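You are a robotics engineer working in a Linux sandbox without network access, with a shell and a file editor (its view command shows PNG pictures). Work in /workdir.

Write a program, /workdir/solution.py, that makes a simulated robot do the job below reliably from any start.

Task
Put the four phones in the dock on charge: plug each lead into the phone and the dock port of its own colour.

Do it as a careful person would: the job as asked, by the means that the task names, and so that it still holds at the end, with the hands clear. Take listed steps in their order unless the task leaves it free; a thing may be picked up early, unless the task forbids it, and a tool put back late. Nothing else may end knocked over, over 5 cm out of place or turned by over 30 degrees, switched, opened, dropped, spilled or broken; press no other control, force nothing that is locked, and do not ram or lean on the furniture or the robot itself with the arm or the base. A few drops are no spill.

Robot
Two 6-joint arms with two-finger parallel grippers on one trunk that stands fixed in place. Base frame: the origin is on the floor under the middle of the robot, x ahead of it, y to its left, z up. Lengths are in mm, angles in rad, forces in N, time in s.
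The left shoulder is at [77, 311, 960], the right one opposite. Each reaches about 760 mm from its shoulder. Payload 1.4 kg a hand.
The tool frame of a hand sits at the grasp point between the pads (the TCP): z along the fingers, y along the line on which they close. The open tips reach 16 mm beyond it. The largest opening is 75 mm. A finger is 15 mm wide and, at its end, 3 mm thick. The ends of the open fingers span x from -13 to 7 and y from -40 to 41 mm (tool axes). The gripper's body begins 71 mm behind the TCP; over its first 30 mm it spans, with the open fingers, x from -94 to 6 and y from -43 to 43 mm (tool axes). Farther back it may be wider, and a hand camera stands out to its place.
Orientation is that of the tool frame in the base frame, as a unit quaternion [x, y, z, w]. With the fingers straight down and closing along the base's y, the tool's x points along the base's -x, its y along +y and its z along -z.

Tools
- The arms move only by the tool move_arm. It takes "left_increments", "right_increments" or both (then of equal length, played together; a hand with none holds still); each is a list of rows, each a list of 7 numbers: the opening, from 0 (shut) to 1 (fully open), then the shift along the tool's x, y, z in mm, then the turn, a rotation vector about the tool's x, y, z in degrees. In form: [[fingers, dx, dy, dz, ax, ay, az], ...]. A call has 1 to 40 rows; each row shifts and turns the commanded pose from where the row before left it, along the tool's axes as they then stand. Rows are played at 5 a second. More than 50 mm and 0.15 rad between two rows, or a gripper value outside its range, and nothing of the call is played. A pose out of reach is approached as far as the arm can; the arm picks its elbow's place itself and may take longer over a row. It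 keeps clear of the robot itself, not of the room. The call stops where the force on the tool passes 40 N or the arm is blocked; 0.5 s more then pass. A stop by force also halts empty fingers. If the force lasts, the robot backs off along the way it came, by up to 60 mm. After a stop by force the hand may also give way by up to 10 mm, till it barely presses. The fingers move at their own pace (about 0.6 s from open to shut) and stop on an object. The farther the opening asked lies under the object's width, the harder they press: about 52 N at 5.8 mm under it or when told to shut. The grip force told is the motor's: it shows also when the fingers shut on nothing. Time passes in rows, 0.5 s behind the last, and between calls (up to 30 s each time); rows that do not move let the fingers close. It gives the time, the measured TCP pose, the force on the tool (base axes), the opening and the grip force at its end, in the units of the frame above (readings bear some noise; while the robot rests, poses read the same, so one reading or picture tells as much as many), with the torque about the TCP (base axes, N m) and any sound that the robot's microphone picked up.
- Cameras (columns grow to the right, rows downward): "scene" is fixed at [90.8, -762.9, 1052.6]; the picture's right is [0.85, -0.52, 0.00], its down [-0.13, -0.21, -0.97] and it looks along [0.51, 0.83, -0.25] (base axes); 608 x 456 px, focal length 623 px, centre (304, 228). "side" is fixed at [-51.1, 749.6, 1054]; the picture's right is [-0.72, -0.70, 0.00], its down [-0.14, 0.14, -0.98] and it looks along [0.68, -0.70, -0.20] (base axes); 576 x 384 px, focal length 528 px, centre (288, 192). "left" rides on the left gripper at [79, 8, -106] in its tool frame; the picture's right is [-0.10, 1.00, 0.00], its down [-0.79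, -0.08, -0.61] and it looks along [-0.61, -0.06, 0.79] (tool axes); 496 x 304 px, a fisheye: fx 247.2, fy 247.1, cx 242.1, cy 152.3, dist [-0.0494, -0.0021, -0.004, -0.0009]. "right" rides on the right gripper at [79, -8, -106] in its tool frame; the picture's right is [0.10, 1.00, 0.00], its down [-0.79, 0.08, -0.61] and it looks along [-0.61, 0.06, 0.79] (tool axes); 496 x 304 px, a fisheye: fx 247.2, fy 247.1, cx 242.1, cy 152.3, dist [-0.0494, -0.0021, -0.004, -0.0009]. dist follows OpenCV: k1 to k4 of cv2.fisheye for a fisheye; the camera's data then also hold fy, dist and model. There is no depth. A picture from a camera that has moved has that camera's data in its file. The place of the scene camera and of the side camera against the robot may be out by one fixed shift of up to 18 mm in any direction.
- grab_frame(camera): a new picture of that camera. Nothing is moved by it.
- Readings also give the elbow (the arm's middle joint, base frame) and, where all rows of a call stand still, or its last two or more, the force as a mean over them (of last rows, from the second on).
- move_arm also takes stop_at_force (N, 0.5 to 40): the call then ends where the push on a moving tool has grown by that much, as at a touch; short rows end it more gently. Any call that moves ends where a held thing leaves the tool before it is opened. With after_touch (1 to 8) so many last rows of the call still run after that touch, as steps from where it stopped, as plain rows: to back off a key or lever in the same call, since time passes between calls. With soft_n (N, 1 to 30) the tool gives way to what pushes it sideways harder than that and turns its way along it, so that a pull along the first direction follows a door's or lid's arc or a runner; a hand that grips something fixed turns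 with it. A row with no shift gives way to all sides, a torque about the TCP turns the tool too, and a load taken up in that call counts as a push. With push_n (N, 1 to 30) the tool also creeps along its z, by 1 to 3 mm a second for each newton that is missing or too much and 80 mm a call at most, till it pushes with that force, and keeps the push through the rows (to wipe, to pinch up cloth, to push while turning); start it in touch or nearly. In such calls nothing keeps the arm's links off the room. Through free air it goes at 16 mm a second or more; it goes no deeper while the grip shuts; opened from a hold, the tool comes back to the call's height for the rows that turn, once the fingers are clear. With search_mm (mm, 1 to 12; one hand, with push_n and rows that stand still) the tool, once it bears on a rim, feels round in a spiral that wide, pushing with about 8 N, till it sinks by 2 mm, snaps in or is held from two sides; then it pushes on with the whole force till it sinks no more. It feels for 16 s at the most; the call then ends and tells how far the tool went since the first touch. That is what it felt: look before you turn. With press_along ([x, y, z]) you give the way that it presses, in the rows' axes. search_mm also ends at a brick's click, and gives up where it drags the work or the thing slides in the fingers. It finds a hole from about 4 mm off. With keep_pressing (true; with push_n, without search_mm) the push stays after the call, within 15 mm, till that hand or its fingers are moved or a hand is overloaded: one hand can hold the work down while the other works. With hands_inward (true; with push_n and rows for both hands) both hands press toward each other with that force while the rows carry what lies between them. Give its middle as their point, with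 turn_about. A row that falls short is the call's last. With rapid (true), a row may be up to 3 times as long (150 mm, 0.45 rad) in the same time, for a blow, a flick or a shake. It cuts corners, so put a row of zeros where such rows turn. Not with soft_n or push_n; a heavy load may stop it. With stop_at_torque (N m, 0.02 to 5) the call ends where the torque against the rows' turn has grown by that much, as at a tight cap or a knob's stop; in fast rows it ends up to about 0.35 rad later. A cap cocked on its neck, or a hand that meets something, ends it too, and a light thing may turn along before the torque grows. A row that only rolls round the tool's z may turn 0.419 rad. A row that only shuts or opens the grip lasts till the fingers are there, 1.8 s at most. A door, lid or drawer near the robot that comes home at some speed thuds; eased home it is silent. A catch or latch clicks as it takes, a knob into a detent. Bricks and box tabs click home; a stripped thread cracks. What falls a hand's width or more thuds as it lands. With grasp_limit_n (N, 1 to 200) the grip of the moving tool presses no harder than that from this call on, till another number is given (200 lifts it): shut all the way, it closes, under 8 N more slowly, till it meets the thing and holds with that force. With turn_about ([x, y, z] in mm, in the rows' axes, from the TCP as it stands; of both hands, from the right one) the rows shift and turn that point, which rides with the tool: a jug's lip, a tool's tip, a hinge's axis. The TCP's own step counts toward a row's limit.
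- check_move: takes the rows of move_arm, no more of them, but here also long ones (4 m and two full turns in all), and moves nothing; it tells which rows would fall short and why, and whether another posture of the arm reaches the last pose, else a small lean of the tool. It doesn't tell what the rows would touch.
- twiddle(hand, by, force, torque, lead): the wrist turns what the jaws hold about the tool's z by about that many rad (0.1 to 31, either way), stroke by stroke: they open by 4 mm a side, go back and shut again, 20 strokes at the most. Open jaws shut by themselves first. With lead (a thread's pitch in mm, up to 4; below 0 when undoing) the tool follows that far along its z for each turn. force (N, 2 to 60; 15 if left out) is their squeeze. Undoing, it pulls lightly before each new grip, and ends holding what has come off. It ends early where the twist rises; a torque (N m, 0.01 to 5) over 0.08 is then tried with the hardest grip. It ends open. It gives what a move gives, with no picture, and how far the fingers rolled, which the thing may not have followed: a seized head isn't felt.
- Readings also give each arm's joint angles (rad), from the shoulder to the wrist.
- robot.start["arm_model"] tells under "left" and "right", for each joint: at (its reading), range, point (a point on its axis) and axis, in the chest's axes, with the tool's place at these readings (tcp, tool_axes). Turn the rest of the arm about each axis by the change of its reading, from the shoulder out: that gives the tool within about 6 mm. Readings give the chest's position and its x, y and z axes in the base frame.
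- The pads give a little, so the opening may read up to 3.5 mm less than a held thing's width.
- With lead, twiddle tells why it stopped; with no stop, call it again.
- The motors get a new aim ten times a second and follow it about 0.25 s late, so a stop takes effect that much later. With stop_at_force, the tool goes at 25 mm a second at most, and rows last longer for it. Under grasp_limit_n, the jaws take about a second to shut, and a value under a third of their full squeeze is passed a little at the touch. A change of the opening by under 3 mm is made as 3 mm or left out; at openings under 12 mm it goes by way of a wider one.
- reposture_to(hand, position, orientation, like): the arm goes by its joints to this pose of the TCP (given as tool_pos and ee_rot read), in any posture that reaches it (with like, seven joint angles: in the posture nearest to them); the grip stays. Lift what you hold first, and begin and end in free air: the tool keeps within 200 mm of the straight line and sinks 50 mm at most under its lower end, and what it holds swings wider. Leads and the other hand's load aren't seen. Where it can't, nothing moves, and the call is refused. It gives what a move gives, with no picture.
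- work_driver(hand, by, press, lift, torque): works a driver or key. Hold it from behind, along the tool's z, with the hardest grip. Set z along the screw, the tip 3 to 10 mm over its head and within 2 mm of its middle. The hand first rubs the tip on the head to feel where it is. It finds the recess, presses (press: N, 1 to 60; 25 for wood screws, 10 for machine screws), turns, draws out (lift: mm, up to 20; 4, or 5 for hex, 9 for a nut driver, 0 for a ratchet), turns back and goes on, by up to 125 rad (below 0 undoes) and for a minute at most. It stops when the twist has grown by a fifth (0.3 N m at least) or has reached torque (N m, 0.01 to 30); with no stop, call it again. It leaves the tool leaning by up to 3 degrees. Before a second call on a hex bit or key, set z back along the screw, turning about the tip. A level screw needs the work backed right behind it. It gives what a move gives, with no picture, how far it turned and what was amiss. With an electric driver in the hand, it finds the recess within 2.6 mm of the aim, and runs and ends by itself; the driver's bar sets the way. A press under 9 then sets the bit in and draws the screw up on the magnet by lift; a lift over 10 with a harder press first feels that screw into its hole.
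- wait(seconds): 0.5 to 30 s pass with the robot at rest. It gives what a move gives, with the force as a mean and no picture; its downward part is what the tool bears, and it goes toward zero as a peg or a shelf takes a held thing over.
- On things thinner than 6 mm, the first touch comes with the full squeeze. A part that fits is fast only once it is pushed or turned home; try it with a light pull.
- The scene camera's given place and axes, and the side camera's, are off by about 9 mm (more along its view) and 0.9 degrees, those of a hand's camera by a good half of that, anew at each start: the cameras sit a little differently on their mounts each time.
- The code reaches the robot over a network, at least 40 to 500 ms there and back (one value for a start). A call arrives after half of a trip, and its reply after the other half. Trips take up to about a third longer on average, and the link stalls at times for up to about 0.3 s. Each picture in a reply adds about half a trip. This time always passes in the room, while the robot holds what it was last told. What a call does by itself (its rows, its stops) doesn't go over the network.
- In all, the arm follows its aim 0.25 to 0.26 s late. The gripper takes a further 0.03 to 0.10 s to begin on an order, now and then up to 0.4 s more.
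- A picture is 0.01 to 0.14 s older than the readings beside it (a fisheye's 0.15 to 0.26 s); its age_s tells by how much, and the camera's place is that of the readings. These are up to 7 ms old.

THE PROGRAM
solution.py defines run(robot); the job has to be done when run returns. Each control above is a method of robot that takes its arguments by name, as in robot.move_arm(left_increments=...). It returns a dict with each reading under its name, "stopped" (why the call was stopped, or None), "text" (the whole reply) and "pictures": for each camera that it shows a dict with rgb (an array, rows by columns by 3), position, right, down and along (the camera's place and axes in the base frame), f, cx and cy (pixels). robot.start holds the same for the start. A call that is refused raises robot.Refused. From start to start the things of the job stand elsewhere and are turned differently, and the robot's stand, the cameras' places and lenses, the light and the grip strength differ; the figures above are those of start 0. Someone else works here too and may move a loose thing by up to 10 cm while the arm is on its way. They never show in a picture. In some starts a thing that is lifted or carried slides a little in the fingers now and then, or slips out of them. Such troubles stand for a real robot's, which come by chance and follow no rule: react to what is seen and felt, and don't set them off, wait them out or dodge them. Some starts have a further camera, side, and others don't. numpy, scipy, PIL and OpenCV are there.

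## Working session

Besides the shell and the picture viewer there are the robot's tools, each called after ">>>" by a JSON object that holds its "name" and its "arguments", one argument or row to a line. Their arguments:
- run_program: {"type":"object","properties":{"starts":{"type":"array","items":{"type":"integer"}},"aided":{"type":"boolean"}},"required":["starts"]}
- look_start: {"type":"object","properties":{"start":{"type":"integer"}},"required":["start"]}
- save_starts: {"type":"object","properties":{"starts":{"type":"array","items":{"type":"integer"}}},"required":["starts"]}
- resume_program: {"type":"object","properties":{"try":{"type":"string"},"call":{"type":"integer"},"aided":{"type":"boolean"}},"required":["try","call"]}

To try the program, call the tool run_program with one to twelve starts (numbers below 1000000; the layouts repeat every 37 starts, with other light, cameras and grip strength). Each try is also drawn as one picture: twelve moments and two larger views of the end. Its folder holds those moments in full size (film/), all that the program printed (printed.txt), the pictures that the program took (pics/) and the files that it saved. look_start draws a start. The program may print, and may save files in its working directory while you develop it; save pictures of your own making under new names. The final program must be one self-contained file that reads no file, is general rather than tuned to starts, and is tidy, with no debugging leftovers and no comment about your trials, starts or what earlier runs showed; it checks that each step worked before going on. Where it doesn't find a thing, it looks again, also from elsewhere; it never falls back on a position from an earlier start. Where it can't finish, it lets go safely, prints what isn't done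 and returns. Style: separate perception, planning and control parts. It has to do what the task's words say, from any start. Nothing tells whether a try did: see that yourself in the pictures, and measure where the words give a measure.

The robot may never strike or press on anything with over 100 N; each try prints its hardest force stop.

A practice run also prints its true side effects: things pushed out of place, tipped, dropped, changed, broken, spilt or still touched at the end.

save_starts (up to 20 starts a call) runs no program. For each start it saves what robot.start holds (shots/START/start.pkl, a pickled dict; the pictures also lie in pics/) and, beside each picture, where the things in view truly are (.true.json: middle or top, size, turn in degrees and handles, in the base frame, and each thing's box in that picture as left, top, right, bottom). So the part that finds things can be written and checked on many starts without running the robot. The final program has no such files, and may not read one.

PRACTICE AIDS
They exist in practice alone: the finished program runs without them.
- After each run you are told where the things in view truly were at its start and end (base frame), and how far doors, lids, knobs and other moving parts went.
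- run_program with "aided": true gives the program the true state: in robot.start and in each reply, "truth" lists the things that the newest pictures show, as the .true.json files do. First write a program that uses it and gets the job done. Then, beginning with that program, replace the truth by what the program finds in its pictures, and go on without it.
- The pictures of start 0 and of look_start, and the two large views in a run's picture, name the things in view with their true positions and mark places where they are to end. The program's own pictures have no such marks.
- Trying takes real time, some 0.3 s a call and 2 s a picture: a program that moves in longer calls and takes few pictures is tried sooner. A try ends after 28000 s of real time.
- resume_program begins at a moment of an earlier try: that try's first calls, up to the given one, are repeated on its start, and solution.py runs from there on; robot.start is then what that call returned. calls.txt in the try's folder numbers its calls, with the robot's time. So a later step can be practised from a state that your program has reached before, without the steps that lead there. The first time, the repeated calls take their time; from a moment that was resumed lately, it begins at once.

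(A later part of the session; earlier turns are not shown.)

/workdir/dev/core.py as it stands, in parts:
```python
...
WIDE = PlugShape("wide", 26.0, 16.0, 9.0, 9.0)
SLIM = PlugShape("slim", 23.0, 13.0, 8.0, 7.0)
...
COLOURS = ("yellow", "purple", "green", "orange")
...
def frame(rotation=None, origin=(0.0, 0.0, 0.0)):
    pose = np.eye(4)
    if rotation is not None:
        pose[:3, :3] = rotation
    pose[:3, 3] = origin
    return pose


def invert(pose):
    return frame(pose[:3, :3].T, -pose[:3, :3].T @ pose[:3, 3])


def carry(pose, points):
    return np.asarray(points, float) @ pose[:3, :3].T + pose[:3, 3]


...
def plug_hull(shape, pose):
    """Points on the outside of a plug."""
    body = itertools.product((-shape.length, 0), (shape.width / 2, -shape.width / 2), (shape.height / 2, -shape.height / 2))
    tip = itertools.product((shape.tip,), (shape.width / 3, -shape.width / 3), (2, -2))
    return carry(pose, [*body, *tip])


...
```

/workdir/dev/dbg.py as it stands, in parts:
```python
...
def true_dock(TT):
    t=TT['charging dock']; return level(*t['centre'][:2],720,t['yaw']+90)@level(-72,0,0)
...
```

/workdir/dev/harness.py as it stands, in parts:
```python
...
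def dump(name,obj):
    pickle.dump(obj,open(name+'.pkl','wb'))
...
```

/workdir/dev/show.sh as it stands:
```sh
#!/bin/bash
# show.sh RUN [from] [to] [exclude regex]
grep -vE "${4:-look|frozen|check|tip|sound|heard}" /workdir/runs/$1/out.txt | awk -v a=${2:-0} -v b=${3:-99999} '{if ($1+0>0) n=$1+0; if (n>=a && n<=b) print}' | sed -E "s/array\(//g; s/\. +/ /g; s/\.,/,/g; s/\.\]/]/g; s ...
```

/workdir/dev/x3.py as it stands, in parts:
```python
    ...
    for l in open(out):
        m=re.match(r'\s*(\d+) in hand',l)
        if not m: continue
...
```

```bash
cd /workdir/dev && bash show.sh 078_start183 777 1000 "frozen|check|tip |tip~|sound|heard" | head -70; ls ../runs/078_start183/ | grep -E "^(7[7-9]|8[0-9])" | tr '\n' ' '; cat ks.py | head -30
```

```text
777 put down [-44 -186.3 0 105 -29.9 -0 ]
777 TROUBLE in advance injected
-- recover
 794 plugs orange [(slim, [16, -389, 4, -40], 0.79, 287)]
 797 plugs orange []
 800 plugs orange []
 803 plugs orange [(wide, [-41, -160, 4, 73], 0.78, 264), (slim, [13, -385, 4, -45], 0.67, 326)]
 804 grip [-48 -181 0 73 -30 -0] 30.0
 806 plugs orange [(wide, [-41, -159, 4, 72], 0.74, 168)]
 813 touch [-50 -182.8 1.4 71.5 -29.6 0.3] aim [-49.1 -182.6] [0.7 -0.5 2.6]
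 look 814 right [-50 -183 1 72 -30 0] [0 0 0 0 0 0] None
815 picked wide w 14.6 [1.8 -0.8 -0.4] (0.83, 0.83)
 817 carry [[-43, -160, 130], [8, -340, 314], [8, -340, 290], [-8, -282, 260], [-25, -219, 205], [-38, -171, 130], [-23, -205, 72], [-23, -205, 22]]
827 hold [68.1 2.8 49.8 0.3 -9.9 0.4] [-2 0.8 27.8]
 828 in hand [-2.4 -8 25.5] ([-37, -207, 23], 0, 82)
828 TROUBLE in examine_plug the plug has tipped in the fingers
 837 touch [-45.3 -186.4 1 104.7 -30.2 0.6] aim [-43.8 -187 ] [1.9 -1.6 5.6]
839 put down [-43.8 -187 0 104.8 -29.6 0.3]
-- recover
 856 plugs orange [(slim, [9, -386, 4, -42], 0.75, 284)]
 859 plugs orange []
 862 plugs orange []
 865 plugs orange [(wide, [-40, -163, 4, 67], 0.82, 264), (slim, [6, -382, 4, -45], 0.68, 322)]
 866 grip [-48 -183 0 67 -30 0] 30.0
 868 plugs orange [(wide, [-40, -163, 4, 66], 0.72, 167)]
 875 touch [-50.2 -185.6 1.1 65.8 -30.1 0.5] aim [-50 -185.5] [-4.8 -2.4 9.9]
 look 876 right [-50 -186 1 66 -30 0] [0 0 0 0 0 0] None
877 picked wide w 14.6 [0.6 -1.1 0.1] (0.8, 0.8)
 879 carry [[-40, -165, 130], [8, -340, 314], [8, -340, 290], [-8, -282, 260], [-25, -219, 205], [-38, -171, 130], [-23, -205, 72], [-23, -205, 22]]
890 hold [68.8 1.6 50.7 0.2 -9.7 0.5] [-0.3 -0.6 25.2]
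 891 in hand [-1.9 -7 24.5] ([-38, -206, 23], 0, 81)
891 TROUBLE in examine_plug the plug has tipped in the fingers
 899 touch [-44.9 -184.5 0.7 104.8 -30.4 0.8] aim [-44.1 -185.9] [-2.9 -3.3 8.4]
901 put down [-44.1 -185.9 0 104.8 -30.1 0.5]
-- recover
 918 plugs orange [(slim, [11, -386, 4, -42], 0.78, 285)]
 921 plugs orange []
 924 plugs orange []
 927 plugs orange [(wide, [-40, -161, 3, 67], 0.78, 264), (slim, [8, -381, 4, -45], 0.65, 321)]
 928 grip [-48 -181 0 67 -30 0] 30.0
 932 plan shift wide [-48 -181 0 67 -18 0] 25.0 [-67 -194 0 55 -18 0]
 934 plugs orange [(wide, [-42, -161, 4, 69], 0.69, 168)]
 941 touch [-51.3 -184.4 1.1 68.9 -17.7 0 ] aim [-50.4 -183.9] [-1.3 -1.1 8.3]
 look 942 right [-51 -184 1 69 -18 0] [0 0 0 0 0 0] None
943 picked wide w 15.0 [1.6 -0.9 -0.3] (0.74, 0.74)
 951 touch [-67.9 -193.8 1.9 54.7 -17.9 0.1] aim [-67.4 -193.6] [-1.9 -1.7 6.1]
953 put down [-67.4 -193.6 0 55 -18 0 ]
 958 plugs orange [(slim, [11, -386, 4, -41], 0.75, 285)]
 961 plugs orange []
 964 plugs orange []
 967 plugs orange [(wide, [-52, -174, 4, 60], 0.91, 261), (slim, [8, -381, 4, -46], 0.64, 324)]
 968 grip [-63 -193 0 60 -30 0] 30.0
 970 plugs orange [(wide, [-52, -173, 4, 59], 0.86, 169)]
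 977 touch [-65 -193.2 2 59.3 -30.1 0.5] aim [-64.3 -194.2] [1.8 -0.3 3.6]
 look 978 right [-65 -193 2 59 -30 0] [0 0 0 0 0 0] None
979 picked wide w 14.6 [-0.2 -1 0.1] (0.94, 0.94)
 981 carry [[-55, -173, 130], [8, -340, 315], [8, -340, 290], [-8, -282, 260], [-25, -219, 205], [-38, -171, 130], [-23, -205, 72], [-23, -205, 22]]
992 hold [67.9 0.9 50.1 -0.1 -9.7 0.4] [-0.5 -0.4 26.1]
 993 in hand [-0.2 -0.4 0 ] ([-37, -206, 22], 0, 89)
 998 lined up [-1.5 0.1 0.1 -0.1 0.2 0 ] (60, 1.0) [-2.8 -1.8 1.6] ([-26, -164, 22], 0, 89)
789_left.pkl 794_right.pkl 797_right.pkl 800_right.pkl 803_right.pkl 806_right.pkl 814_right.pkl 824_left.pkl 828_right.pkl 851_left.pkl 856_right.pkl 859_right.pkl 862_right.pkl 865_right.pkl 868_right.pkl 876_right.pkl 886_left.pkl 891_right.pkl """ks.py out cols scale RUN:call[,call..] ...: sheet of kept pictures by call number (crop with @x0,y0,x1,y1 at the end)"""
from dbg import *
out,cols,k=sys.argv[1],int(sys.argv[2]),float(sys.argv[3]); crop=(0,0,496,304); ims=[]
args=sys.argv[4:]
if args[-1][0]=='@': crop=tuple(map(int,args.pop()[1:].split(',')))
for a in args:
    run,calls=a.split(':')
    for c in calls.split(','):
        for f in glob.glob(f'../runs/{run}/%03d_*t.pkl'%int(c)):
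            rgb=pickle.load(open(f,'rb'))['data']['rgb'][crop[1]:crop[3],crop[0]:crop[2]]
            im=cv2.resize((255*(rgb/255)**.75).astype(np.uint8),None,fx=k,fy=k,interpolation=cv2.INTER_CUBIC)[...,::-1].copy()
            cv2.putText(im,f"{run.split('start')[1]}:{c}",(3,14),0,.5,(0,0,255),2); ims.append(im)
cv2.imwrite('/workdir/v/'+out,grid(ims,cols))
```

```bash
cd /workdir/dev && python3 ks.py a.png 2 1.6 078_start183:806,814,828,993 && cat tr.py && python3 tr.py 078_start183 orange 803 806 814 828 865 876 891 970 978 993
```

```text
"""tr.py RUN name calls..: true pose of a plug in the dock frame at kept pictures"""
from dbg import *
for c in sys.argv[3:]:
    for f in glob.glob(f'../runs/{sys.argv[1]}/%03d_*t.pkl'%int(c)):
        T=pickle.load(open(f,'rb'))['truth']; D=true_dock(T)
        print(c,*[(n,carry(invert(D),t['centre']).round(0),round((t['yaw']-T['charging dock']['yaw']+180)%360-180),t.get('tilt')) for n,t in T.items() if sys.argv[2] in n and 'plug' in n])
803 ('wide orange plug', array([ -46., -173.,    6.]), 72, 82) ('slim orange plug', array([   3., -379.,    4.]), -37, 90)
806 ('wide orange plug', array([ -46., -173.,    6.]), 72, 82) ('slim orange plug', array([   3., -379.,    4.]), -37, 90)
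814 ('wide orange plug', array([ -46., -173.,    6.]), 72, 82) ('slim orange plug', array([   3., -379.,    4.]), -37, 90)
828 ('wide orange plug', array([ -37., -207.,   23.]), 0, 82) ('slim orange plug', array([  -4., -377.,    4.]), -39, 90)
865 ('wide orange plug', array([ -47., -176.,    7.]), 66, 81) ('slim orange plug', array([  -4., -377.,    4.]), -38, 90)
876 ('wide orange plug', array([ -47., -176.,    7.]), 66, 81) ('slim orange plug', array([  -4., -377.,    4.]), -38, 90)
891 ('wide orange plug', array([ -38., -206.,   23.]), 0, 81) ('slim orange plug', array([  -3., -376.,    4.]), -39, 90)
970 ('wide orange plug', array([ -60., -186.,    4.]), 59, 90) ('slim orange plug', array([  -3., -375.,    4.]), -38, 90)
978 ('wide orange plug', array([ -60., -186.,    4.]), 59, 90) ('slim orange plug', array([  -3., -375.,    4.]), -38, 90)
993 ('wide orange plug', array([ -37., -206.,   22.]), 0, 89) ('slim orange plug', array([   2., -381.,    4.]), -41, 90)
```

View /workdir/v/a.png

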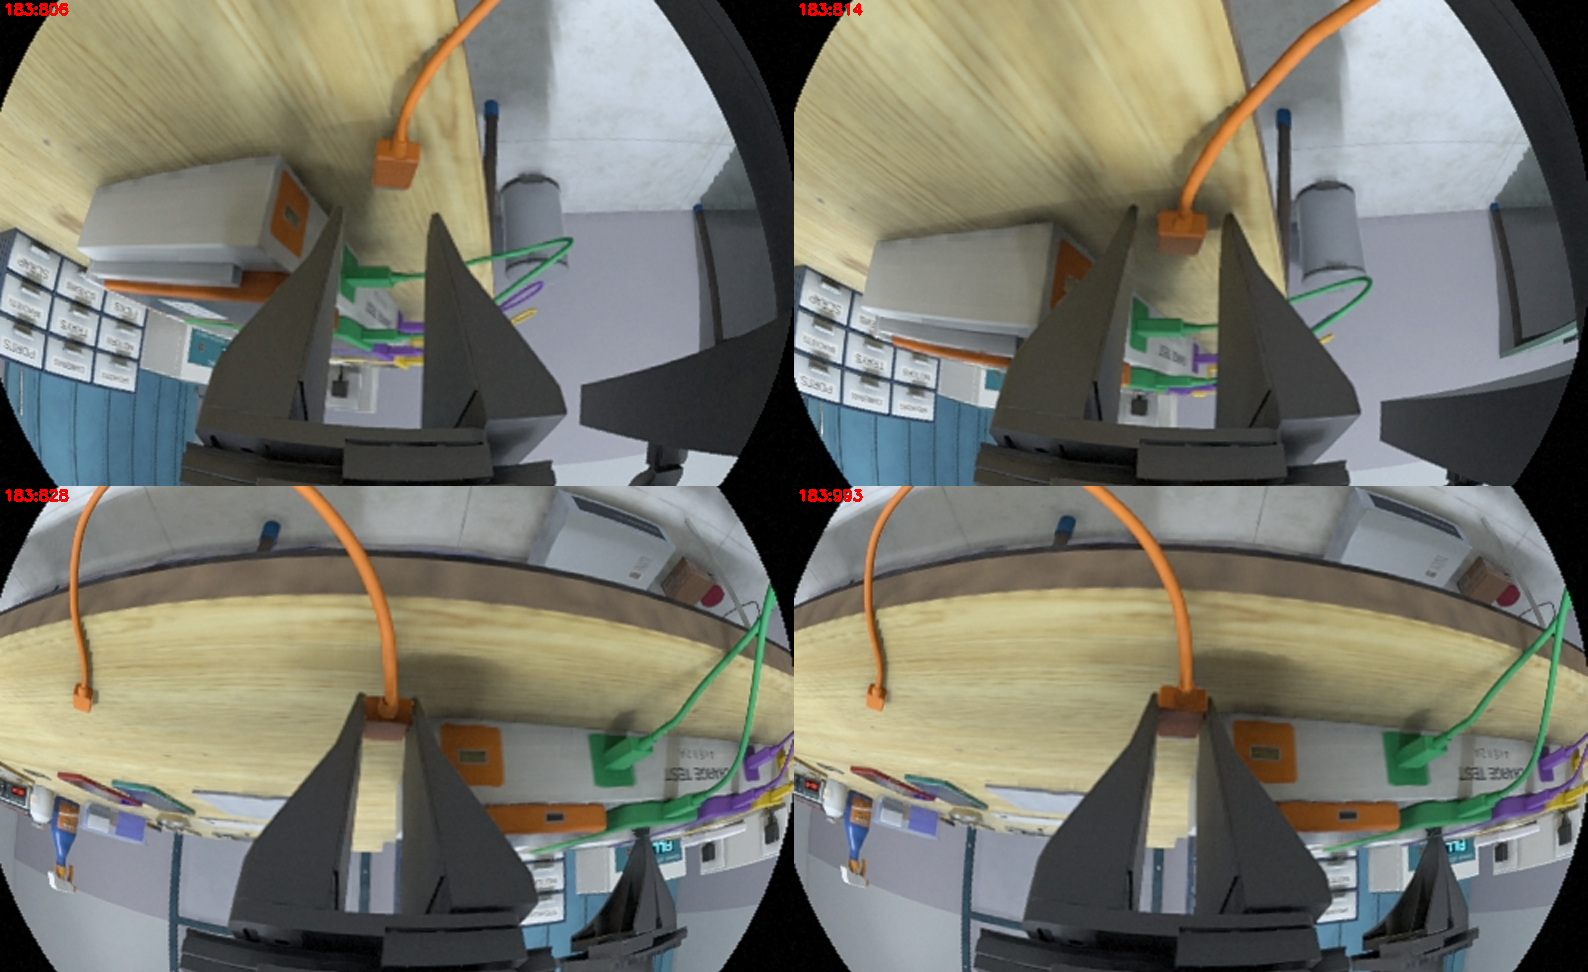

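```bash
cd /workdir && cat src/b_perception.py
```

```text
# ======================================================================================
# Perception
# ======================================================================================

# Spans of (log(R/G), log(B/G)) from glare to shade: the four colours, then grey, wood and other things around.
HUE_SPANS = np.array([[[0.17, -0.92], [0.2, -2.1]], [[0.22, 0.5], [0.55, 0.95]], [[-0.58, -0.36], [-1.2, -0.58]],
                      [[0.48, -0.52], [0.72, -1.25]], [[0, 0], [0.17, -0.56]], [[-0.15, -0.5], [0, -0.6]],
                      [[-0.55, 0.08], [-0.4, 0.6]], [[0.55, 0], [1.5, 0]]], np.float32)
HUES = HUE_SPANS.mean(axis=1)
DARK = -1

# Points on the edges of a model, with the way out of its paint, the way along the edge and the
# index of the paint's colour (or DARK).
Outline = namedtuple("Outline", "points outward along paint")
Fit = namedtuple("Fit", "values pose information inliers share snugness")


def join(outlines):
    return Outline(*(np.concatenate(parts) for parts in zip(*outlines)))


def select(outline, keep):
    return Outline(*(part[keep] for part in outline))


def edge(start, end, places, outward, paint):
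    start, end = np.asarray(start, float), np.asarray(end, float)
    count = len(places)
    return Outline(start + np.outer(places, end - start), np.tile(outward, (count, 1)).astype(float),
                   np.tile(unit(end - start), (count, 1)), np.full(count, paint))


def rectangle(middle, half_u, half_v, counts, paint, hole=False):
    """The outline of a painted rectangle, or of a rectangular hole in paint."""
    sides = []
    for across, along, count in ((half_v, half_u, counts[0]), (half_u, half_v, counts[1])):
        places = np.linspace(0.14, 0.86, count) if count > 1 else [0.5]
        for side in (across, -across):
            sides.append(edge(middle + side - along, middle + side + along, places,
                              unit(-side if hole else side), paint))
    return join(sides)


def dock_outline(paints, eye, plug_boxes):
    """The coloured squares on the dock's front, the ports and the screens, as far as seen from eye."""
    front, top = [], []
    for slot, paint in enumerate(paints):
        port, phone_port = port_pose(slot, WIDE)[:3, 3], port_pose(slot, SLIM)[:3, 3]
        front += [rectangle(port - 0.8 * Z_AXIS, 15 * Y_AXIS, 14.65 * Z_AXIS, (8, 8), paint),
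                  rectangle(port, 7.05 * Y_AXIS, 3.25 * Z_AXIS, (5, 1), paint, hole=True),
                  rectangle(phone_port, 5.5 * Y_AXIS, 2.2 * Z_AXIS, (4, 2), paint, hole=True)]
        screen = np.array([69.8, phone_port[1], DOCK_TOP])
        top.append(rectangle(screen, 63.7 * X_AXIS, 30.5 * Y_AXIS, (14, 6), paint, hole=True))
    outline = join([select(face, unit(eye - face.points) @ normal > 0.14)
                    for face, normal in ((join(front), -X_AXIS), (join(top), Z_AXIS))])
    return select(outline, in_sight(outline.points, eye, plug_boxes))


def fingertip_outline(opening):
    """The fingertips as the hand's own camera sees them, in the hand frame."""
    parts = []
    for side in (1, -1):
        corners = np.array([[0, 5.6, -16], [0, 2.75, 0], [0, 0, 0], [-11, 0, -0.2], [-23, 0, -13.6]])
        corners[:, 1] = side * (corners[:, 1] + opening / 2)
        places = (np.linspace(0.05, 0.88, 8), (0.35, 0.5, 0.65), np.linspace(0.25, 0.9, 4), np.linspace(0.15, 0.95, 6))
        outwards = (side * Y_AXIS, Z_AXIS, -side * Y_AXIS, -side * Y_AXIS)
        parts += [edge(a, b, p, o, DARK) for a, b, p, o in zip(corners, corners[1:], places, outwards)]
    return join(parts)


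def plug_outline(shape, paint, eye):
    """The silhouette of a plug's body from eye, less what its cord hides.

    The plug frame has its origin where the metal tip leaves the body, and x along the tip.
    """
    half = np.array([shape.length, shape.width, shape.height]) / 2 - PLUG_ROUNDING
    middle = np.array([-shape.length / 2, 0, 0])
    parts = []
    for axis, count in enumerate((7, 9, 4)):
        along = np.eye(3)[axis]
        for signs in itertools.product((1, -1), repeat=2):
            corner = np.insert(np.array(signs, float), axis, 0.0)
            centre = middle + corner * half
            normal = unit(np.cross(along, eye - centre))
            normal *= np.sign(normal @ corner)
            if np.all(normal * corner >= 0):
                rim, reach = centre + PLUG_ROUNDING * normal, along * (half[axis] - 0.8)
                parts.append(edge(rim - reach, rim + reach, np.linspace(0, 1, count), normal, paint))
    outline = join(parts)
    cord = np.outer(-shape.length - np.arange(0, 22, 2.0), X_AXIS) - eye
    sights = unit(outline.points - eye)
    misses = np.linalg.norm(np.cross(sights[:, None], cord[None]), axis=2)
    return select(outline, (misses > np.interp(np.arange(11), (0, 5), (4.2, 3.3))).all(axis=1))


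class Picture:
    """A picture of a hand camera, with its lens and a map of how like each colour it is."""

    def __init__(self, data):
        self.rgb = data["rgb"].astype(np.float32)
        self.focal = np.array([data["f"], data.get("fy", data["f"])])
        self.centre = np.array([data["cx"], data["cy"]])
        self.lens = np.r_[np.array(data["dist"])[::-1], 1.0]
        self.read_pose = frame(rotation_of([data["right"], data["down"], data["along"]]), data["position"])
        smooth = cv2.GaussianBlur(self.rgb, (0, 0), 0.7) + 3
        self.hue = np.log(smooth[..., [0, 2]] / smooth[..., 1:2])
        offset, span = self.hue[:, :, None] - HUE_SPANS[:, 0], HUE_SPANS[:, 1] - HUE_SPANS[:, 0]
        offset -= np.clip((offset * span).sum(axis=-1) / (span ** 2).sum(axis=-1), 0, 1)[..., None] * span
        distance = (offset ** 2).sum(axis=-1) / (2 * 0.14 ** 2)
        weight = np.exp(distance.min(axis=-1, keepdims=True) - distance)
        self.brightness = smooth.max(axis=-1)
        lit = (cv2.GaussianBlur(self.brightness, (0, 0), 1.5) > 12).astype(np.float32)
        self.visible = cv2.erode(lit, np.ones((7, 7), np.uint8), borderValue=0)
        self.likeness = (weight / weight.sum(axis=-1, keepdims=True))[..., :4] * lit[..., None]

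    def project(self, points):
        radius = np.hypot(points[..., 0], points[..., 1]) + 1e-9
        angle = np.arctan2(radius, points[..., 2])
        bent = np.where(angle < 1.45, angle * np.polyval(self.lens, angle ** 2), 9.0)
        return points[..., :2] * (bent / radius)[..., None] * self.focal + self.centre

    @staticmethod
    def sample(image, pixels):
        flat = pixels.reshape(-1, 2).astype(np.float32)
        grid = np.vstack([flat, np.zeros((-len(flat) % 512, 2), np.float32)]).reshape(-1, 512, 2)
        values = cv2.remap(image, grid, None, cv2.INTER_LINEAR).reshape(-1, *image.shape[2:])
        return values[:len(flat)].reshape(pixels.shape[:-1] + image.shape[2:])

    def hide(self, points):
        """Take what a body with these corners covers out of the visible part."""
        hull = cv2.convexHull(np.rint(self.project(points)).astype(np.int32))
        cv2.fillConvexPoly(self.visible, hull, 0.0)
        cv2.polylines(self.visible, [hull], True, 0.0, 3)

    def hide_fingers(self, hand_in_camera, opening):
        for side in (1, -1):
            rings = [[[x, side * (opening / 2 + y), z] for x, y in ((0, 0), (0, thick), (far, 0), (far / 2, thick))]
                     for z, far, thick in FINGER_SECTIONS]
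            for low, high in zip(rings, rings[1:]):
                self.hide(carry(hand_in_camera, low + high))


def find_edges(picture, pose, outline, reach, masked, on_bench):
    """Search across each point of an outline for its edge, up to reach pixels either way.

    Returns the places found, the directions of search and which of them can be trusted.
    """
    pixels = picture.project(carry(pose, outline.points))
    along = unit(picture.project(carry(pose, outline.points + outline.along)) - pixels)
    across = np.c_[along[:, 1], -along[:, 0]]
    scale = ((picture.project(carry(pose, outline.points + outline.outward)) - pixels) * across).sum(axis=1)
    across *= np.sign(scale)[:, None]
    steps = np.arange(-reach - 3, reach + 3.01, 0.5)
    line = pixels[:, None] + steps[:, None] * across[:, None]
    rgb = sum(picture.sample(picture.rgb, line + 0.8 * k * along[:, None]) for k in (-1, 0, 1)) / 3
    change = 2 * gaussian_filter1d(rgb, 1.2, axis=1, order=1)
    contrast = np.linalg.norm(change - 0.6 * change.mean(axis=2, keepdims=True), axis=2)
    inner, outer = slice(2, -10), slice(10, -2)
    if DARK in outline.paint:
        light = rgb.max(axis=2)
        fitting = 1.0 * (light[:, outer] > 1.4 * light[:, inner]) * (light[:, inner] < 110)
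    else:
        likeness = np.take_along_axis(picture.sample(picture.likeness, line), outline.paint[:, None, None], 2)[..., 0]
        colour = np.linalg.norm(rgb - rgb.mean(axis=2, keepdims=True), axis=2) * likeness
        fitting = np.where((likeness[:, inner] > 0.3) & (colour[:, outer] < 0.6 * colour[:, inner]), 1.0, 0.25 * (reach <= 2))
        if on_bench:
            hue = picture.sample(picture.hue, line)
            gain = ((hue[:, inner] - hue[:, outer]) * unit(HUES[outline.paint, None] - hue[:, outer])).sum(axis=2)
            plain = picture.sample(picture.likeness, line)[:, outer].sum(axis=2) < 0.3
            fitting = np.maximum(fitting, plain * np.clip((gain - 0.06) / 0.25, 0, 1))
    fitting *= (contrast[:, 6:-6] >= contrast[:, 5:-7]) & (contrast[:, 6:-6] > contrast[:, 7:-5])
    score = fitting * contrast[:, 6:-6] * np.exp(-0.5 * (steps[6:-6] / (0.8 * reach)) ** 2)
    rows, best = np.arange(len(pixels)), score.argmax(axis=1) + 6
    before, peak, after = contrast[rows, best - 1], contrast[rows, best], contrast[rows, best + 1]
    offset = steps[best] + 0.25 * np.clip((before - after) / np.minimum(before - 2 * peak + after, -1e-6), -2, 2)
    seen = np.abs(scale) > 0.25
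    if masked:
        seen &= picture.sample(picture.visible, pixels) > 0.99
    return pixels + offset[:, None] * across, across, seen & (score.max(axis=1) > 1.2), seen


def fit_outline(picture, outline, place, spread, start=None, reaches=(3, 2, 1.5), masked=True):
    """Fit a model's edges to a picture.

    place(values) is the model's pose in the camera, and the values are expected to be zero
    within spread. outline is an Outline, or a function of the camera's place in the model.
    """
    spread = np.asarray(spread, float)
    values = np.zeros(len(spread)) if start is None else np.array(start, float)
    for reach in reaches:
        pose = place(values)
        edges = outline(invert(pose)[:3, 3]) if callable(outline) else outline
        found, across, good, seen = find_edges(picture, pose, edges, reach, masked, callable(outline))
        points, found, across = edges.points[good], found[good], across[good]
        noise = max(0.4, reach / 4)

        def misfit(trial):
            return ((picture.project(carry(place(trial), points)) - found) * across).sum(axis=1) / noise

        for _ in range(4):
            error = misfit(values)
            slopes = np.stack([(misfit(values + 0.01 * step) - error) / 0.01 for step in np.eye(len(values))], axis=1)
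            weighted = slopes.T / (1 + error ** 2)
            information = weighted @ slopes / 2
            values -= np.linalg.solve(information + np.diag(spread ** -2), weighted @ error / 2 + values / spread ** 2)
    errors, count = np.abs(misfit(values)) * noise, max(1, seen.sum())
    inliers = int((errors < 0.7).sum())
    return Fit(values, place(values), information, inliers, inliers / count, np.exp(-2 * errors ** 2).sum() / count)


def find_camera_mount(pictures, given_mount):
    """Where the camera truly sits on the hand, from pictures of the wide open fingers."""
    outline = fingertip_outline(FULL_OPENING)
    lateral = np.arange(-15, 15.1, 1.5)
    shifts = np.array(list(itertools.product(lateral, lateral, np.arange(-27, 27.1, 3))))
    to_camera = invert(given_mount)
    rim = carry(to_camera, outline.points)[None] - shifts[:, None]
    outward = 1.3 * outline.outward @ to_camera[:3, :3].T
    lens = pictures[0]
    inside, outside = lens.project(rim - outward), lens.project(rim + outward)
    score = 0
    for picture in pictures:
        light = np.log(picture.brightness + 10)
        score = score + np.clip(picture.sample(light, outside) - picture.sample(light, inside), -0.3, 0.7).sum(axis=1)
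    start = np.r_[shifts[score.argmax()], 0, 0, 0]
    fits = [fit_outline(picture, outline, lambda v: invert(given_mount @ twist(v)), [8, 8, 15, 0.4, 0.4, 0.4],
                        start, masked=False) for picture in pictures]
    best = max(fit.share for fit in fits)
    good = [fit.values for fit in fits if fit.share > 0.8 * best]
    return given_mount @ twist(np.median(good, axis=0)) if best > 0.8 else None


def dock_marks():
    """Points that show the colour of a slot (positive weight) or must not: x, y, z, slot, weight."""
    marks = []
    for slot, (port_y, phone_y) in enumerate(zip(DOCK_PORTS_Y, PHONE_PORTS_Y)):
        marks += [(0, port_y + y, DOCK_PORT_Z + z, slot, 1.0) for y in (-10, 10) for z in (-9, 8)]
        marks += [(0, port_y + y, DOCK_PORT_Z + z, slot, -0.7) for y, z in ((-24, 0), (24, 0), (0, -23))]
        marks += [(0, phone_y + y, PHONE_PORT_Z + 1, slot, 1.0) for y in (-26, -14, 14, 26)]
        marks += [(x, phone_y + y, DOCK_TOP - 1, slot, 0.7) for x in (20, 55, 90, 125) for y in (-33.5, 33.5)]
        marks += [(x, phone_y + y, DOCK_TOP, slot, -0.7) for x in (22, 110) for y in (-16, 16)]
    return np.array(marks, float)


def score_dock_poses(picture, poses, blur):
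    """For each pose of the dock in the camera, how well each slot shows each colour."""
    marks = dock_marks()
    points = np.einsum("kij,nj->kni", poses[:, :3, :3], marks[:, :3]) + poses[:, None, :3, 3]
    shown = picture.sample(cv2.GaussianBlur(picture.likeness, (0, 0), blur), picture.project(points))
    return (shown * marks[:, 4, None].astype(np.float32)).reshape(len(poses), 4, -1, 4).sum(axis=2)


def search_dock(picture, camera):
    """Search the bench for the dock. Returns its pose in camera's frame of reference and the
    colours of its slots from left to right, or None."""
    orders = np.array(list(itertools.permutations(range(4))))
    to_camera = invert(camera)
    best, spans = np.array([470.0, 0.0, BENCH_HEIGHT, 0.0]), ((220, 7), (330, 7), (0, 1), (24, 6))
    for blur in (3.0, 1.5, 0.8):
        grid = best + np.array(list(itertools.product(*(np.arange(-s, s + 0.1, step) for s, step in spans))))
        turns = Rotation.from_rotvec(np.outer(grid[:, 3], Z_AXIS), degrees=True).as_matrix()
        poses = np.tile(np.eye(4), (len(grid), 1, 1))
        poses[:, :3, :3], poses[:, :3, 3] = turns, grid[:, :3]
        shown = np.concatenate([score_dock_poses(picture, to_camera @ part, blur)
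                                for part in np.array_split(poses, 1 + len(poses) // 4000)])
        totals = shown[:, np.arange(4), orders].sum(axis=2)
        index, order = np.unravel_index(totals.argmax(), totals.shape)
        best, spans = grid[index], ((18, 3), (18, 3), (18, 6), (6, 1.5))
    if totals.max() < 14 or np.sort(shown[index, np.arange(4), orders[order]])[1] < 1.5:
        return None
    return level(*best), tuple(orders[order])


def fit_dock(picture, hand, mount, doubt, paints, plug_boxes):
    """Fit the dock's edges; the values are the correction of the expected hand pose, whose
    covariance is doubt."""
    outline = dock_outline(paints, (hand @ mount)[:3, 3], plug_boxes)
    if len(outline.points) < 30:
        return None
    spread = 2 * np.sqrt(np.diag(doubt)) + 0.3

    def place(values):
        return invert(hand @ twist(values) @ mount)

    fit = fit_outline(picture, outline, place, spread)
    start, scatter = np.zeros(6), np.linalg.cholesky(doubt + 1e-4 * np.eye(6))
    if fit.share < 0.75:
        random = np.random.default_rng(0)
        for size, blur in ((1.3, 3.0), (0.5, 1.5), (0.2, 0.8)):
            trials = start + size * random.normal(size=(1500, 6)) @ scatter.T
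            shown = score_dock_poses(picture, np.array([place(trial) for trial in trials]), blur)
            start = trials[shown[:, np.arange(4), paints].sum(axis=1).argmax()]
        fit = max(fit, fit_outline(picture, outline, place, spread, start, (5, 3, 2, 1.5)), key=lambda f: f.inliers)
    return fit if fit.share > 0.58 and fit.inliers > 35 else None


def fit_plug(picture, camera, shape, paint, pose, spread, reaches=(3, 2, 1.5), with_front=True):
    """Fit a plug's silhouette near an expected pose. Returns the fit and the pose found."""
    centre = frame(origin=(-shape.length / 2, 0, 0))

    def outline(eye):
        edges = plug_outline(shape, paint, eye)
        return select(edges, with_front | (edges.points[:, 0] < -3))

    fit = fit_outline(picture, outline, lambda v: invert(camera) @ pose @ centre @ twist(v) @ invert(centre),
                      spread, reaches=reaches)
    return fit, camera @ fit.pose


class BenchMap:
    """A picture's colours laid out on the bench at the height of a lying plug, 1 mm a cell.

    What the fingers or the given boxes hide is left out.
    """

    def __init__(self, picture, camera, boxes, middle, radius):
        self.corner = np.asarray(middle[:2], float) - radius
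        x, y = np.meshgrid(*(self.corner[:, None] + np.arange(2 * radius + 1)))
        cells, eye = np.dstack([x, y, np.full_like(x, 4.5)]), camera[:3, 3]
        pixels = picture.project(carry(invert(camera), cells))
        seen = (picture.sample(picture.visible, pixels) > 0.99) & (np.hypot(x - eye[0], y - eye[1]) < 2.2 * eye[2])
        self.seen = (seen & in_sight(cells, eye, boxes)).astype(np.float32)
        self.likeness = picture.sample(picture.likeness, pixels) * self.seen[..., None]
        self.hue = picture.sample(picture.hue, pixels)

    def at(self, points):
        return Picture.sample(self.likeness, np.asarray(points)[..., :2] - self.corner)

    def share_seen(self, points):
        return Picture.sample(self.seen, np.asarray(points)[..., :2] - self.corner).mean()

    def is_bare(self, paint, place):
        """Whether the bench shows about a place, but no plug of this colour."""
        disc = [place[:2] + (x, y) for x in range(-12, 13, 2) for y in range(-12, 13, 2) if np.hypot(x, y) <= 12]
        seen = self.share_seen(disc)
        return seen > 0.5 and self.at(disc)[:, paint].mean() < 0.25 * seen

    def plug_candidates(self, paint, count):
        """The most plug-like places of a colour: the body's middle and its yaw."""
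        x, y = np.meshgrid(*[np.arange(-24, 25.0)] * 2)
        yaws = np.arange(-180, 180, 7.5)
        image = np.ascontiguousarray(self.likeness[..., paint])
        scores = []
        for yaw in np.radians(yaws):
            along, across = x * np.cos(yaw) + y * np.sin(yaw), y * np.cos(yaw) - x * np.sin(yaw)
            body = (np.abs(along) < 11) & (np.abs(across) < 5.5)
            neck = (np.abs(along + 18) < 4) & (np.abs(across) < 2)
            shoulders = (np.abs(along + 19) < 3) & (np.abs(np.abs(across) - 6) < 1.5)
            ahead = (np.abs(along - 19.5) < 2.5) & (np.abs(across) < 7)
            sides = []
            for side in (1, -1):
                flank = (np.abs(along) < 12) & (np.abs(across - 11.5 * side) < 2)
                parts = (1, body), (0.4, neck), (-0.3, shoulders), (-0.7, flank), (-0.5, ahead)
                kernel = sum(weight * part / part.sum() for weight, part in parts).astype(np.float32)
                sides.append(cv2.filter2D(image, -1, kernel, borderType=cv2.BORDER_CONSTANT))
            # The lead's other plug may lie against one side.
            scores.append(0.7 * np.maximum(*sides) + 0.3 * np.minimum(*sides))
        score = np.max(scores, axis=0)
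        peaks = np.argwhere((score == maximum_filter(score, 15)) & (score > 0.55))
        peaks = sorted(peaks, key=lambda peak: -score[tuple(peak)])[:count]
        return [(self.corner + (column, row), yaws[np.argmax([s[row, column] for s in scores])]) for row, column in peaks]

    def follow_cord(self, paint, plug, shape):
        """Poses along the cord from a plug's rear, 5 mm apart, each with x towards the plug."""
        bends = np.array([0, -5, 5, -10, 10, -18, 18, -28, 28])
        point, yaw, sites = carry(plug, [-shape.length - 8, 0, 0])[:2], heading(plug), []
        for _ in range(36):
            ways = -np.c_[np.cos(np.radians(yaw + bends)), np.sin(np.radians(yaw + bends))]
            shown = np.sqrt(self.at(point + ways[:, None] * np.arange(3, 16, 2)[:, None])[..., paint]).mean(axis=1)
            best = np.argmax(shown - 0.002 * np.abs(bends))
            point, yaw = point + 5 * ways[best], yaw + bends[best]
            sites.append(level(*point, 0, yaw))
        return sites

    def cord_near(self, paint, site):
        """The pose of the cord next to an expected one, or None."""
        trials = [site @ level(0, y, 0, yaw) for y in np.arange(-16, 16.1, 1) for yaw in np.arange(-30, 31, 5)]
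        strips = np.array([[[x, y, 0] for x in range(-12, 13, 2)] for y in (0, -1, 1, -6, 6)])
        scores = [self.at(carry(trial, strips))[..., paint].mean(axis=1) @ (0.4, 0.3, 0.3, -0.5, -0.5) for trial in trials]
        return trials[np.argmax(scores)] if max(scores) > 0.25 else None

    def lies_over(self, plug, paint):
        """Whether the cord just behind a plug lies over a cord of this colour: that then shows on
        both sides of it, but nowhere runs across unbroken."""
        places = np.arange(-9, 9.1)
        spans = np.array([carry(site @ level(x, 0, 0, yaw), np.outer(places, X_AXIS))[:, :2] - self.corner
                          for site in self.follow_cord(plug.paint, plug.pose, plug.shape)[:16]
                          for x in range(-2, 3) for yaw in range(30, 151, 10)])
        spans = spans[Picture.sample(self.seen, spans).min(axis=1) > 0.99]
        if len(spans) < 200:
            return False
        tint, ends = Picture.sample(self.hue, spans) @ unit(HUES[paint] - HUES[plug.paint]), np.abs(places) >= 5
        tint -= np.median(tint[:, ends])
        return tint[:, ends].min(axis=1).max() > 0.15 and tint.min(axis=1).max() < 0


# A plug seen lying on the bench: how well it fitted, from how far, and the map that it was found on.
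Lying = namedtuple("Lying", "shape paint pose quality distance bench")


def middle_of(plug):
    return carry(plug.pose, -plug.shape.length / 2 * X_AXIS)


def coincide(plug, other):
    """Whether two sightings are of the same body."""
    return np.linalg.norm((middle_of(plug) - middle_of(other))[:2]) < 12


def best_reading(sightings, worth):
    """The sightings, one of each shape at the most, that are worth most together."""
    pairs = [pair for pair in itertools.combinations(sightings, 2) if pair[0].shape is not pair[1].shape and not coincide(*pair)]
    return list(max([(), *zip(sightings), *pairs], key=lambda plugs: sum(map(worth, plugs))))


def find_plugs(picture, camera, bench, paint, shapes):
    """The plugs of one lead that a picture shows lying on the bench."""
    found = []
    for place, yaw in bench.plug_candidates(paint, 4):
        for shape in shapes:
            pose = level(*place, shape.height / 2, yaw) @ level(shape.length / 2, 0, 0)
            fit, pose = fit_plug(picture, camera, shape, paint, pose, [8, 8, 1.5, 2, 2, 15], (5, 3, 2, 1.5))
            rim = carry(pose, [[x, y, 0] for x in (-shape.length - 3, 2) for y in (-3, 3)])
            neck = bench.at(carry(pose, [[-shape.length - 4, 0, 0]]))[0, paint]
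            tip = picture.sample(picture.likeness, picture.project(carry(fit.pose, [[3.5, 0, shape.height / 2]])))[0, paint]
            if fit.share > 0.5 and fit.inliers >= 10 and bench.share_seen(rim) > 0.7 and neck > 0.3:
                quality = fit.snugness - abs(fit.values[2]) / 20 - 0.4 * tip
                found.append(Lying(shape, paint, pose, quality, apart(camera, pose), bench))
    return best_reading(found, lambda plug: plug.quality - 0.37)


def merge_sightings(old, new, bench):
    """Of two sightings of one body the newer is kept, unless it is from much farther away. An
    old one is also dropped where a new map shows the bench bare."""
    old = [plug for plug in old if not bench.is_bare(plug.paint, middle_of(plug))
           and not any(coincide(plug, other) and other.distance < plug.distance + 40 for other in new)]
    return old + [plug for plug in new if not any(coincide(plug, other) for other in old)]


def refine_plug(picture, camera, shape, paint, pose):
    """The pose of a plug that lies at a known height near an expected one, or None."""
    fits = [fit_plug(picture, camera, shape, paint, pose @ level(x, y, 0), [4, 4, 0.3, 1, 1, 4], (5, 3, 2, 1.5))
            for x, y in ((0, 0), (-7, 0), (7, 0), (0, 5), (0, -5), (-7, 5), (-7, -5))]
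    fit, pose = max(fits, key=lambda entry: entry[0].inliers)
    return pose if fit.share > 0.45 and fit.inliers >= 10 else None


def paint_shown(picture, camera, shape, paint, pose):
    """How much of its colour shows on the rear half of a plug that is expected to have this pose."""
    rear = [[x - shape.length, y, shape.height / 2] for x in (1.5, 5, 9) for y in (-3.5, 0, 3.5)]
    return picture.sample(picture.likeness, picture.project(carry(invert(camera) @ pose, rear)))[:, paint].mean()


def find_held_plug(picture, mount, shape, paint, held):
    """The pose of a plug between the pads (in the hand frame), or None if it does not show.

    It was taken as held, but may have slid or tipped since. That shows in three edges: its tint
    begins at the bottom of its rear and ends at the front of its top, and the light changes
    between these two faces.
    """
    eye = carry(invert(held), mount[:3, 3])
    pivot = frame(origin=(13 - shape.length, 0, 0))
    across = unit(np.cross(Y_AXIS, eye - pivot[:3, 3]))
    offsets = np.arange(-9, 9.01, 0.1)
    tint, top = picture.hue @ unit(HUES[paint]).astype(np.float32), shape.height / 2 - 0.3
    corners = np.array([[0.3 - shape.length, 0, -top], [0.3 - shape.length, 0, top], [-1.4, 0, top]])

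    def step_in(image, corner, shares):
        line = corner + np.outer(shares, shape.width * Y_AXIS)
        pixels = picture.project(carry(invert(mount) @ held, line + offsets[:, None, None] * across))
        return 10 * gaussian_filter1d(picture.sample(image, pixels).mean(axis=1), 4, order=1)

    flanks, middle = np.array([-0.38, -0.32, -0.26, 0.26, 0.32, 0.38]), np.linspace(-0.33, 0.33, 9)
    steps = (np.minimum(step_in(tint, corners[0], flanks), 0.3),
             np.minimum(np.abs(step_in(np.log(picture.brightness + 5), corners[1], flanks)), 0.25),
             -2 * step_in(tint, corners[2], middle))
    best = (0, None, None)
    for pitch in np.arange(-30, 30.1, 0.5):
        tipped = pivot @ twist([0, 0, 0, 0, pitch, 0]) @ invert(pivot)
        bottom, rear, front = (np.interp(offsets + moved, offsets, step) for moved, step in zip((carry(tipped, corners) - corners) @ across, steps))
        likely = 0.3 * np.exp(-(pitch / 5) ** 2 - (offsets / 1.5) ** 2) - (pitch / 50) ** 2
        score = (bottom + rear + front + likely) * (front > 0.2)
        if score.max() > best[0]:
            best = score.max(), pitch, offsets[score.argmax()] + (carry(tipped, corners[2]) - corners[2]) @ across
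    if best[1] is None:
        return None
    tipped = pivot @ twist([0, 0, 0, 0, best[1] * np.clip(abs(best[1]) / 3 - 1, 0, 1), 0]) @ invert(pivot)
    return held @ shifted(tipped, (best[2] - (carry(tipped, corners[2]) - corners[2]) @ across) * across)


def find_seated_plug(picture, camera, shape, paint, port):
    """How far a plug stands out of its port, or None if it does not show there.

    Its front is left out of the fit, since the port around it has the same colour. Its cord may turn it a little.
    """
    fits = [fit_plug(picture, camera, shape, paint, port @ level(-out, 0, 0, yaw), [4, 0.4, 0.3, 0.4, 1, 0.7], with_front=False)
            for yaw in (0, 3, -3, 6, -6) for out in (0, shape.tip / 2, shape.tip)]
    fit, pose = max(fits, key=lambda entry: entry[0].inliers)
    if fit.share < 0.45 or fit.inliers < 9 or paint_shown(picture, camera, shape, paint, pose) < 0.5:
        return None
    return port[0, 3] - pose[0, 3]
```

```bash
cd /workdir/dev && python3 ks.py a.png 3 7 078_start183:828,891,993,579,146,690 @205,105,280,175; cat dbg.py
```

```text
import sys,pickle,json,glob,time
sys.path.insert(0,'/workdir/dev')
from core import *
np.set_printoptions(precision=2,suppress=True,linewidth=220)
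def read_hand(r,h): return frame(Rotation.from_quat(r[h+'_ee_rot']).as_matrix(),r[h+'_tool_pos'])@frame(origin=TIP_CORNER)
def views(run):
    L=pickle.load(open(run+'/log.pkl','rb')); out=[]; TT={}
    for k,r in L:
        for t in r.get('truth',[]): TT.setdefault(t['name'],t)
        if k!='pic': last=r; continue
        for c,p in r['pictures'].items():
            if c in('left','right'): out.append((c,p,last))
    return L[0][1],TT,out
def true_dock(TT):
    t=TT['charging dock']; return level(*t['centre'][:2],720,t['yaw']+90)@level(-72,0,0)
def true_plug(t,shape): return level(*t['centre'][:2],720+shape.height/2,t['yaw']+90)@level((45 if shape is WIDE else 40)/2-shape.tip,0,0)
def canvas(pic,k,gamma=.7): return cv2.resize((255*(pic.rgb/255)**gamma).astype(np.uint8),None,fx=k,fy=k,interpolation=cv2.INTER_CUBIC)[...,::-1].copy()
def dots(im,uv,k,col=(255,255,255),r=12):
    for u in uv:
        if np.abs(u).max()<2000: cv2.circle(im,tuple(np.int32(((u+.5)*k-.5)*16)),r,col,-1,cv2.LINE_AA,4)
def grid(ims,cols):
    H=max(i.shape[0] for i in ims);W=max(i.shape[1] for i in ims)
    ims=[cv2.copyMakeBorder(i,0,H-i.shape[0],0,W-i.shape[1],0) for i in ims]
    while len(ims)%cols: ims.append(ims[0]*0)
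    return np.vstack([np.hstack(ims[i:i+cols]) for i in range(0,len(ims),cols)])
def load_pic(path):
    d=json.load(open(path[:-4]+'.json')); d['rgb']=cv2.imread(path)[...,::-1].copy(); return Picture(d)
def kept(path):
    d=pickle.load(open(path,'rb')); p=Picture(d['data']); p.hide_fingers(invert(d['mount']),d['width']); return p,d
def zoom(pic,centre,half,k,marks=(),gamma=.5):
    x0,y0=int(centre[0]-half[0]),int(centre[1]-half[1])
    im=cv2.warpAffine((255*(pic.rgb/255)**gamma).astype(np.uint8),np.array([[k,0,-k*x0+(k-1)/2],[0,k,-k*y0+(k-1)/2]],float),(2*half[0]*k,2*half[1]*k),flags=cv2.INTER_CUBIC)[...,::-1].copy()
    for uv,col in marks: dots(im,np.asarray(uv)-(x0,y0),k,col,20)
    return im
def plug_marks(pic,pose,shape,paint,masked=False):
    o=plug_outline(shape,paint,invert(pose)[:3,3]); f,a,g,s=find_edges(pic,pose,o,3,masked,True)
    return [(pic.project(carry(pose,o.points)),(255,255,255)),(f[g],(0,255,0))]
```

View /workdir/v/a.png

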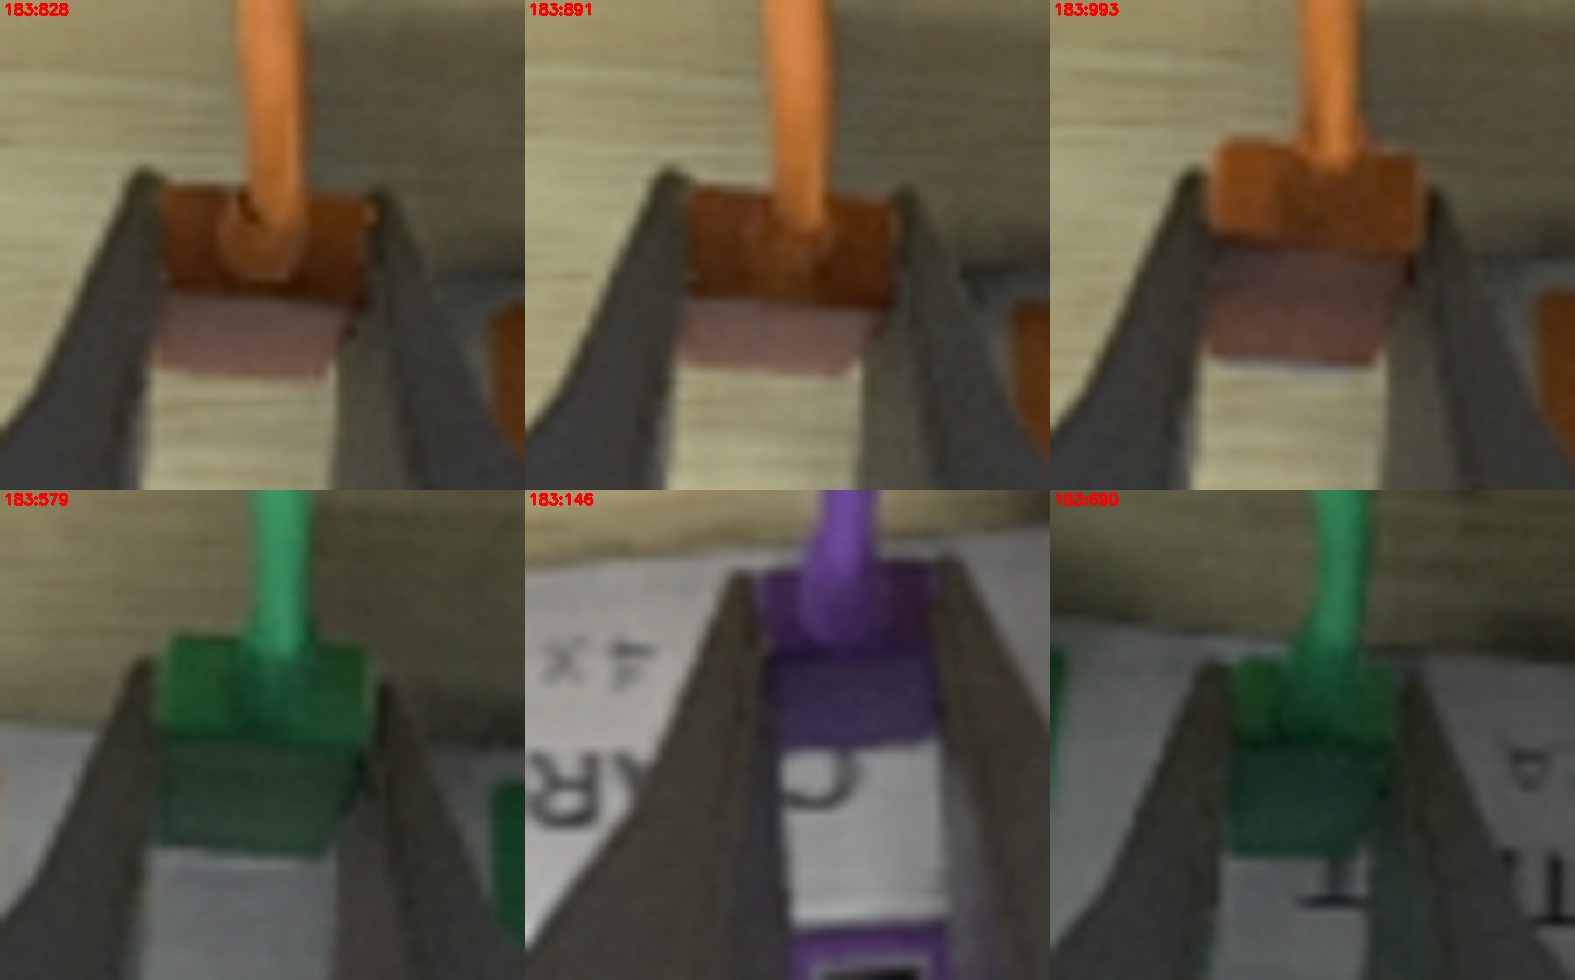

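```bash
cd /workdir/dev && ls *.py | tr '\n' ' '; cat > hset.py <<'E'
"""collect in-hand pictures with truth"""
from dbg import *
import re,os
def pose_from_load(load,shape):
    ref=plug_hull(shape,np.eye(4)); a,b=ref-ref.mean(0),load-load.mean(0)
    u,_,vt=np.linalg.svd(b.T@a); R=u@np.diag([1,1,np.linalg.det(u@vt)])@vt
    T=frame(R,load.mean(0)-R@ref.mean(0)); return T,np.abs(carry(T,ref)-load).max()
out=[]
for d in sorted(glob.glob('../runs/0[5-9]*_start*')):
    if not os.path.exists(d+'/out.txt'): continue
    held=None; first=False
    for l in open(d+'/out.txt'):
        if ' picked ' in l: held=None; shape=WIDE if 'wide' in l else SLIM; first=True
        m=re.match(r'\s*(\d+) in hand',l)
        if not m: continue
        f=glob.glob(d+'/%03d_*t.pkl'%int(m[1]))
        if not f: continue
        k=pickle.load(open(f[0],'rb'))
        if not k['truth'] or k['load'] is None or 'charging dock' not in k['truth']: continue
        if first:
            held,e=pose_from_load(k['load'],shape)
            if e>0.01: held=None
        if held is None: continue
        D=true_dock(k['truth']); est=k['hand']@held
        c=[(np.linalg.norm(carry(invert(D),t['centre'])-carry(est,(-14,0,0))),n,t) for n,t in k['truth'].items() if n.startswith(shape.name) and 'plug' in n]
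        if not c: continue
        dist,n,t=min(c,key=lambda x:x[0])
        if dist>25 or t.get('tilt') is None: continue
        pitch=90-t['tilt']-np.degrees(-np.arcsin(est[2,0]))
        out.append(dict(f=f[0],shape=shape.name,paint=COLOURS.index(n.split()[1]),held=held,pitch=pitch,first=first,centre=carry(invert(est),carry(invert(D),t['centre'])),log=l.strip()))
        first=False
pickle.dump(out,open('hset.pkl','wb'))
p=np.array([o['pitch'] for o in out]); print(len(out),np.histogram(p,[-90,-25,-15,-10,-6,-3,3,6,10,15,25,90]))
E
python3 hset.py
```

```text
core.py core_old.py crop.py dbg.py e1.py e2.py e3.py e4.py e5.py ed.py ed_tmp.py edge.py ev.py evshow.py exp1.py exp_push.py fit.py h1.py harness.py hues.py kin.py ks.py lay.py lay2.py lay3.py lay4.py mkset.py mont.py off.py old_core.py old_perception1.py p1.py p2.py pin.py probe2.py ps.py pushstat.py q1.py q2.py r1.py r2.py r3.py r4.py r5.py r6.py r7.py r8.py r9.py rail.py rail2.py rail3.py raw.py sheet.py shots.py stub_fault.py stub_lay.py stub_main.py stub_ready.py summ.py t1.py t10.py t11.py t12.py t13.py t14.py t15.py t16.py t17.py t18.py t19.py t2.py t3.py t4.py t5.py t6.py t7.py t8.py t9.py top.py tr.py u1.py u10.py u11.py u2.py u3.py u4.py u5.py u6.py u7.py u8.py u9.py vis.py w1.py w2.py w3.py w4.py w6.py w7.py w8.py w9.py x1.py x15.py x16.py x17.py x18.py x19.py x2.py x3.py x4.py xlib.py y1.py y2.py y3.py y4.py y5.py z1.py z2.py z3.py z4.py z5.py z6.py z7.py 757 (array([  0,   5,   1,   0,   8, 634,  22,  29,  31,  27,   0]), array([-90, -25, -15, -10,  -6,  -3,   3,   6,  10,  15,  25,  90]))
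```

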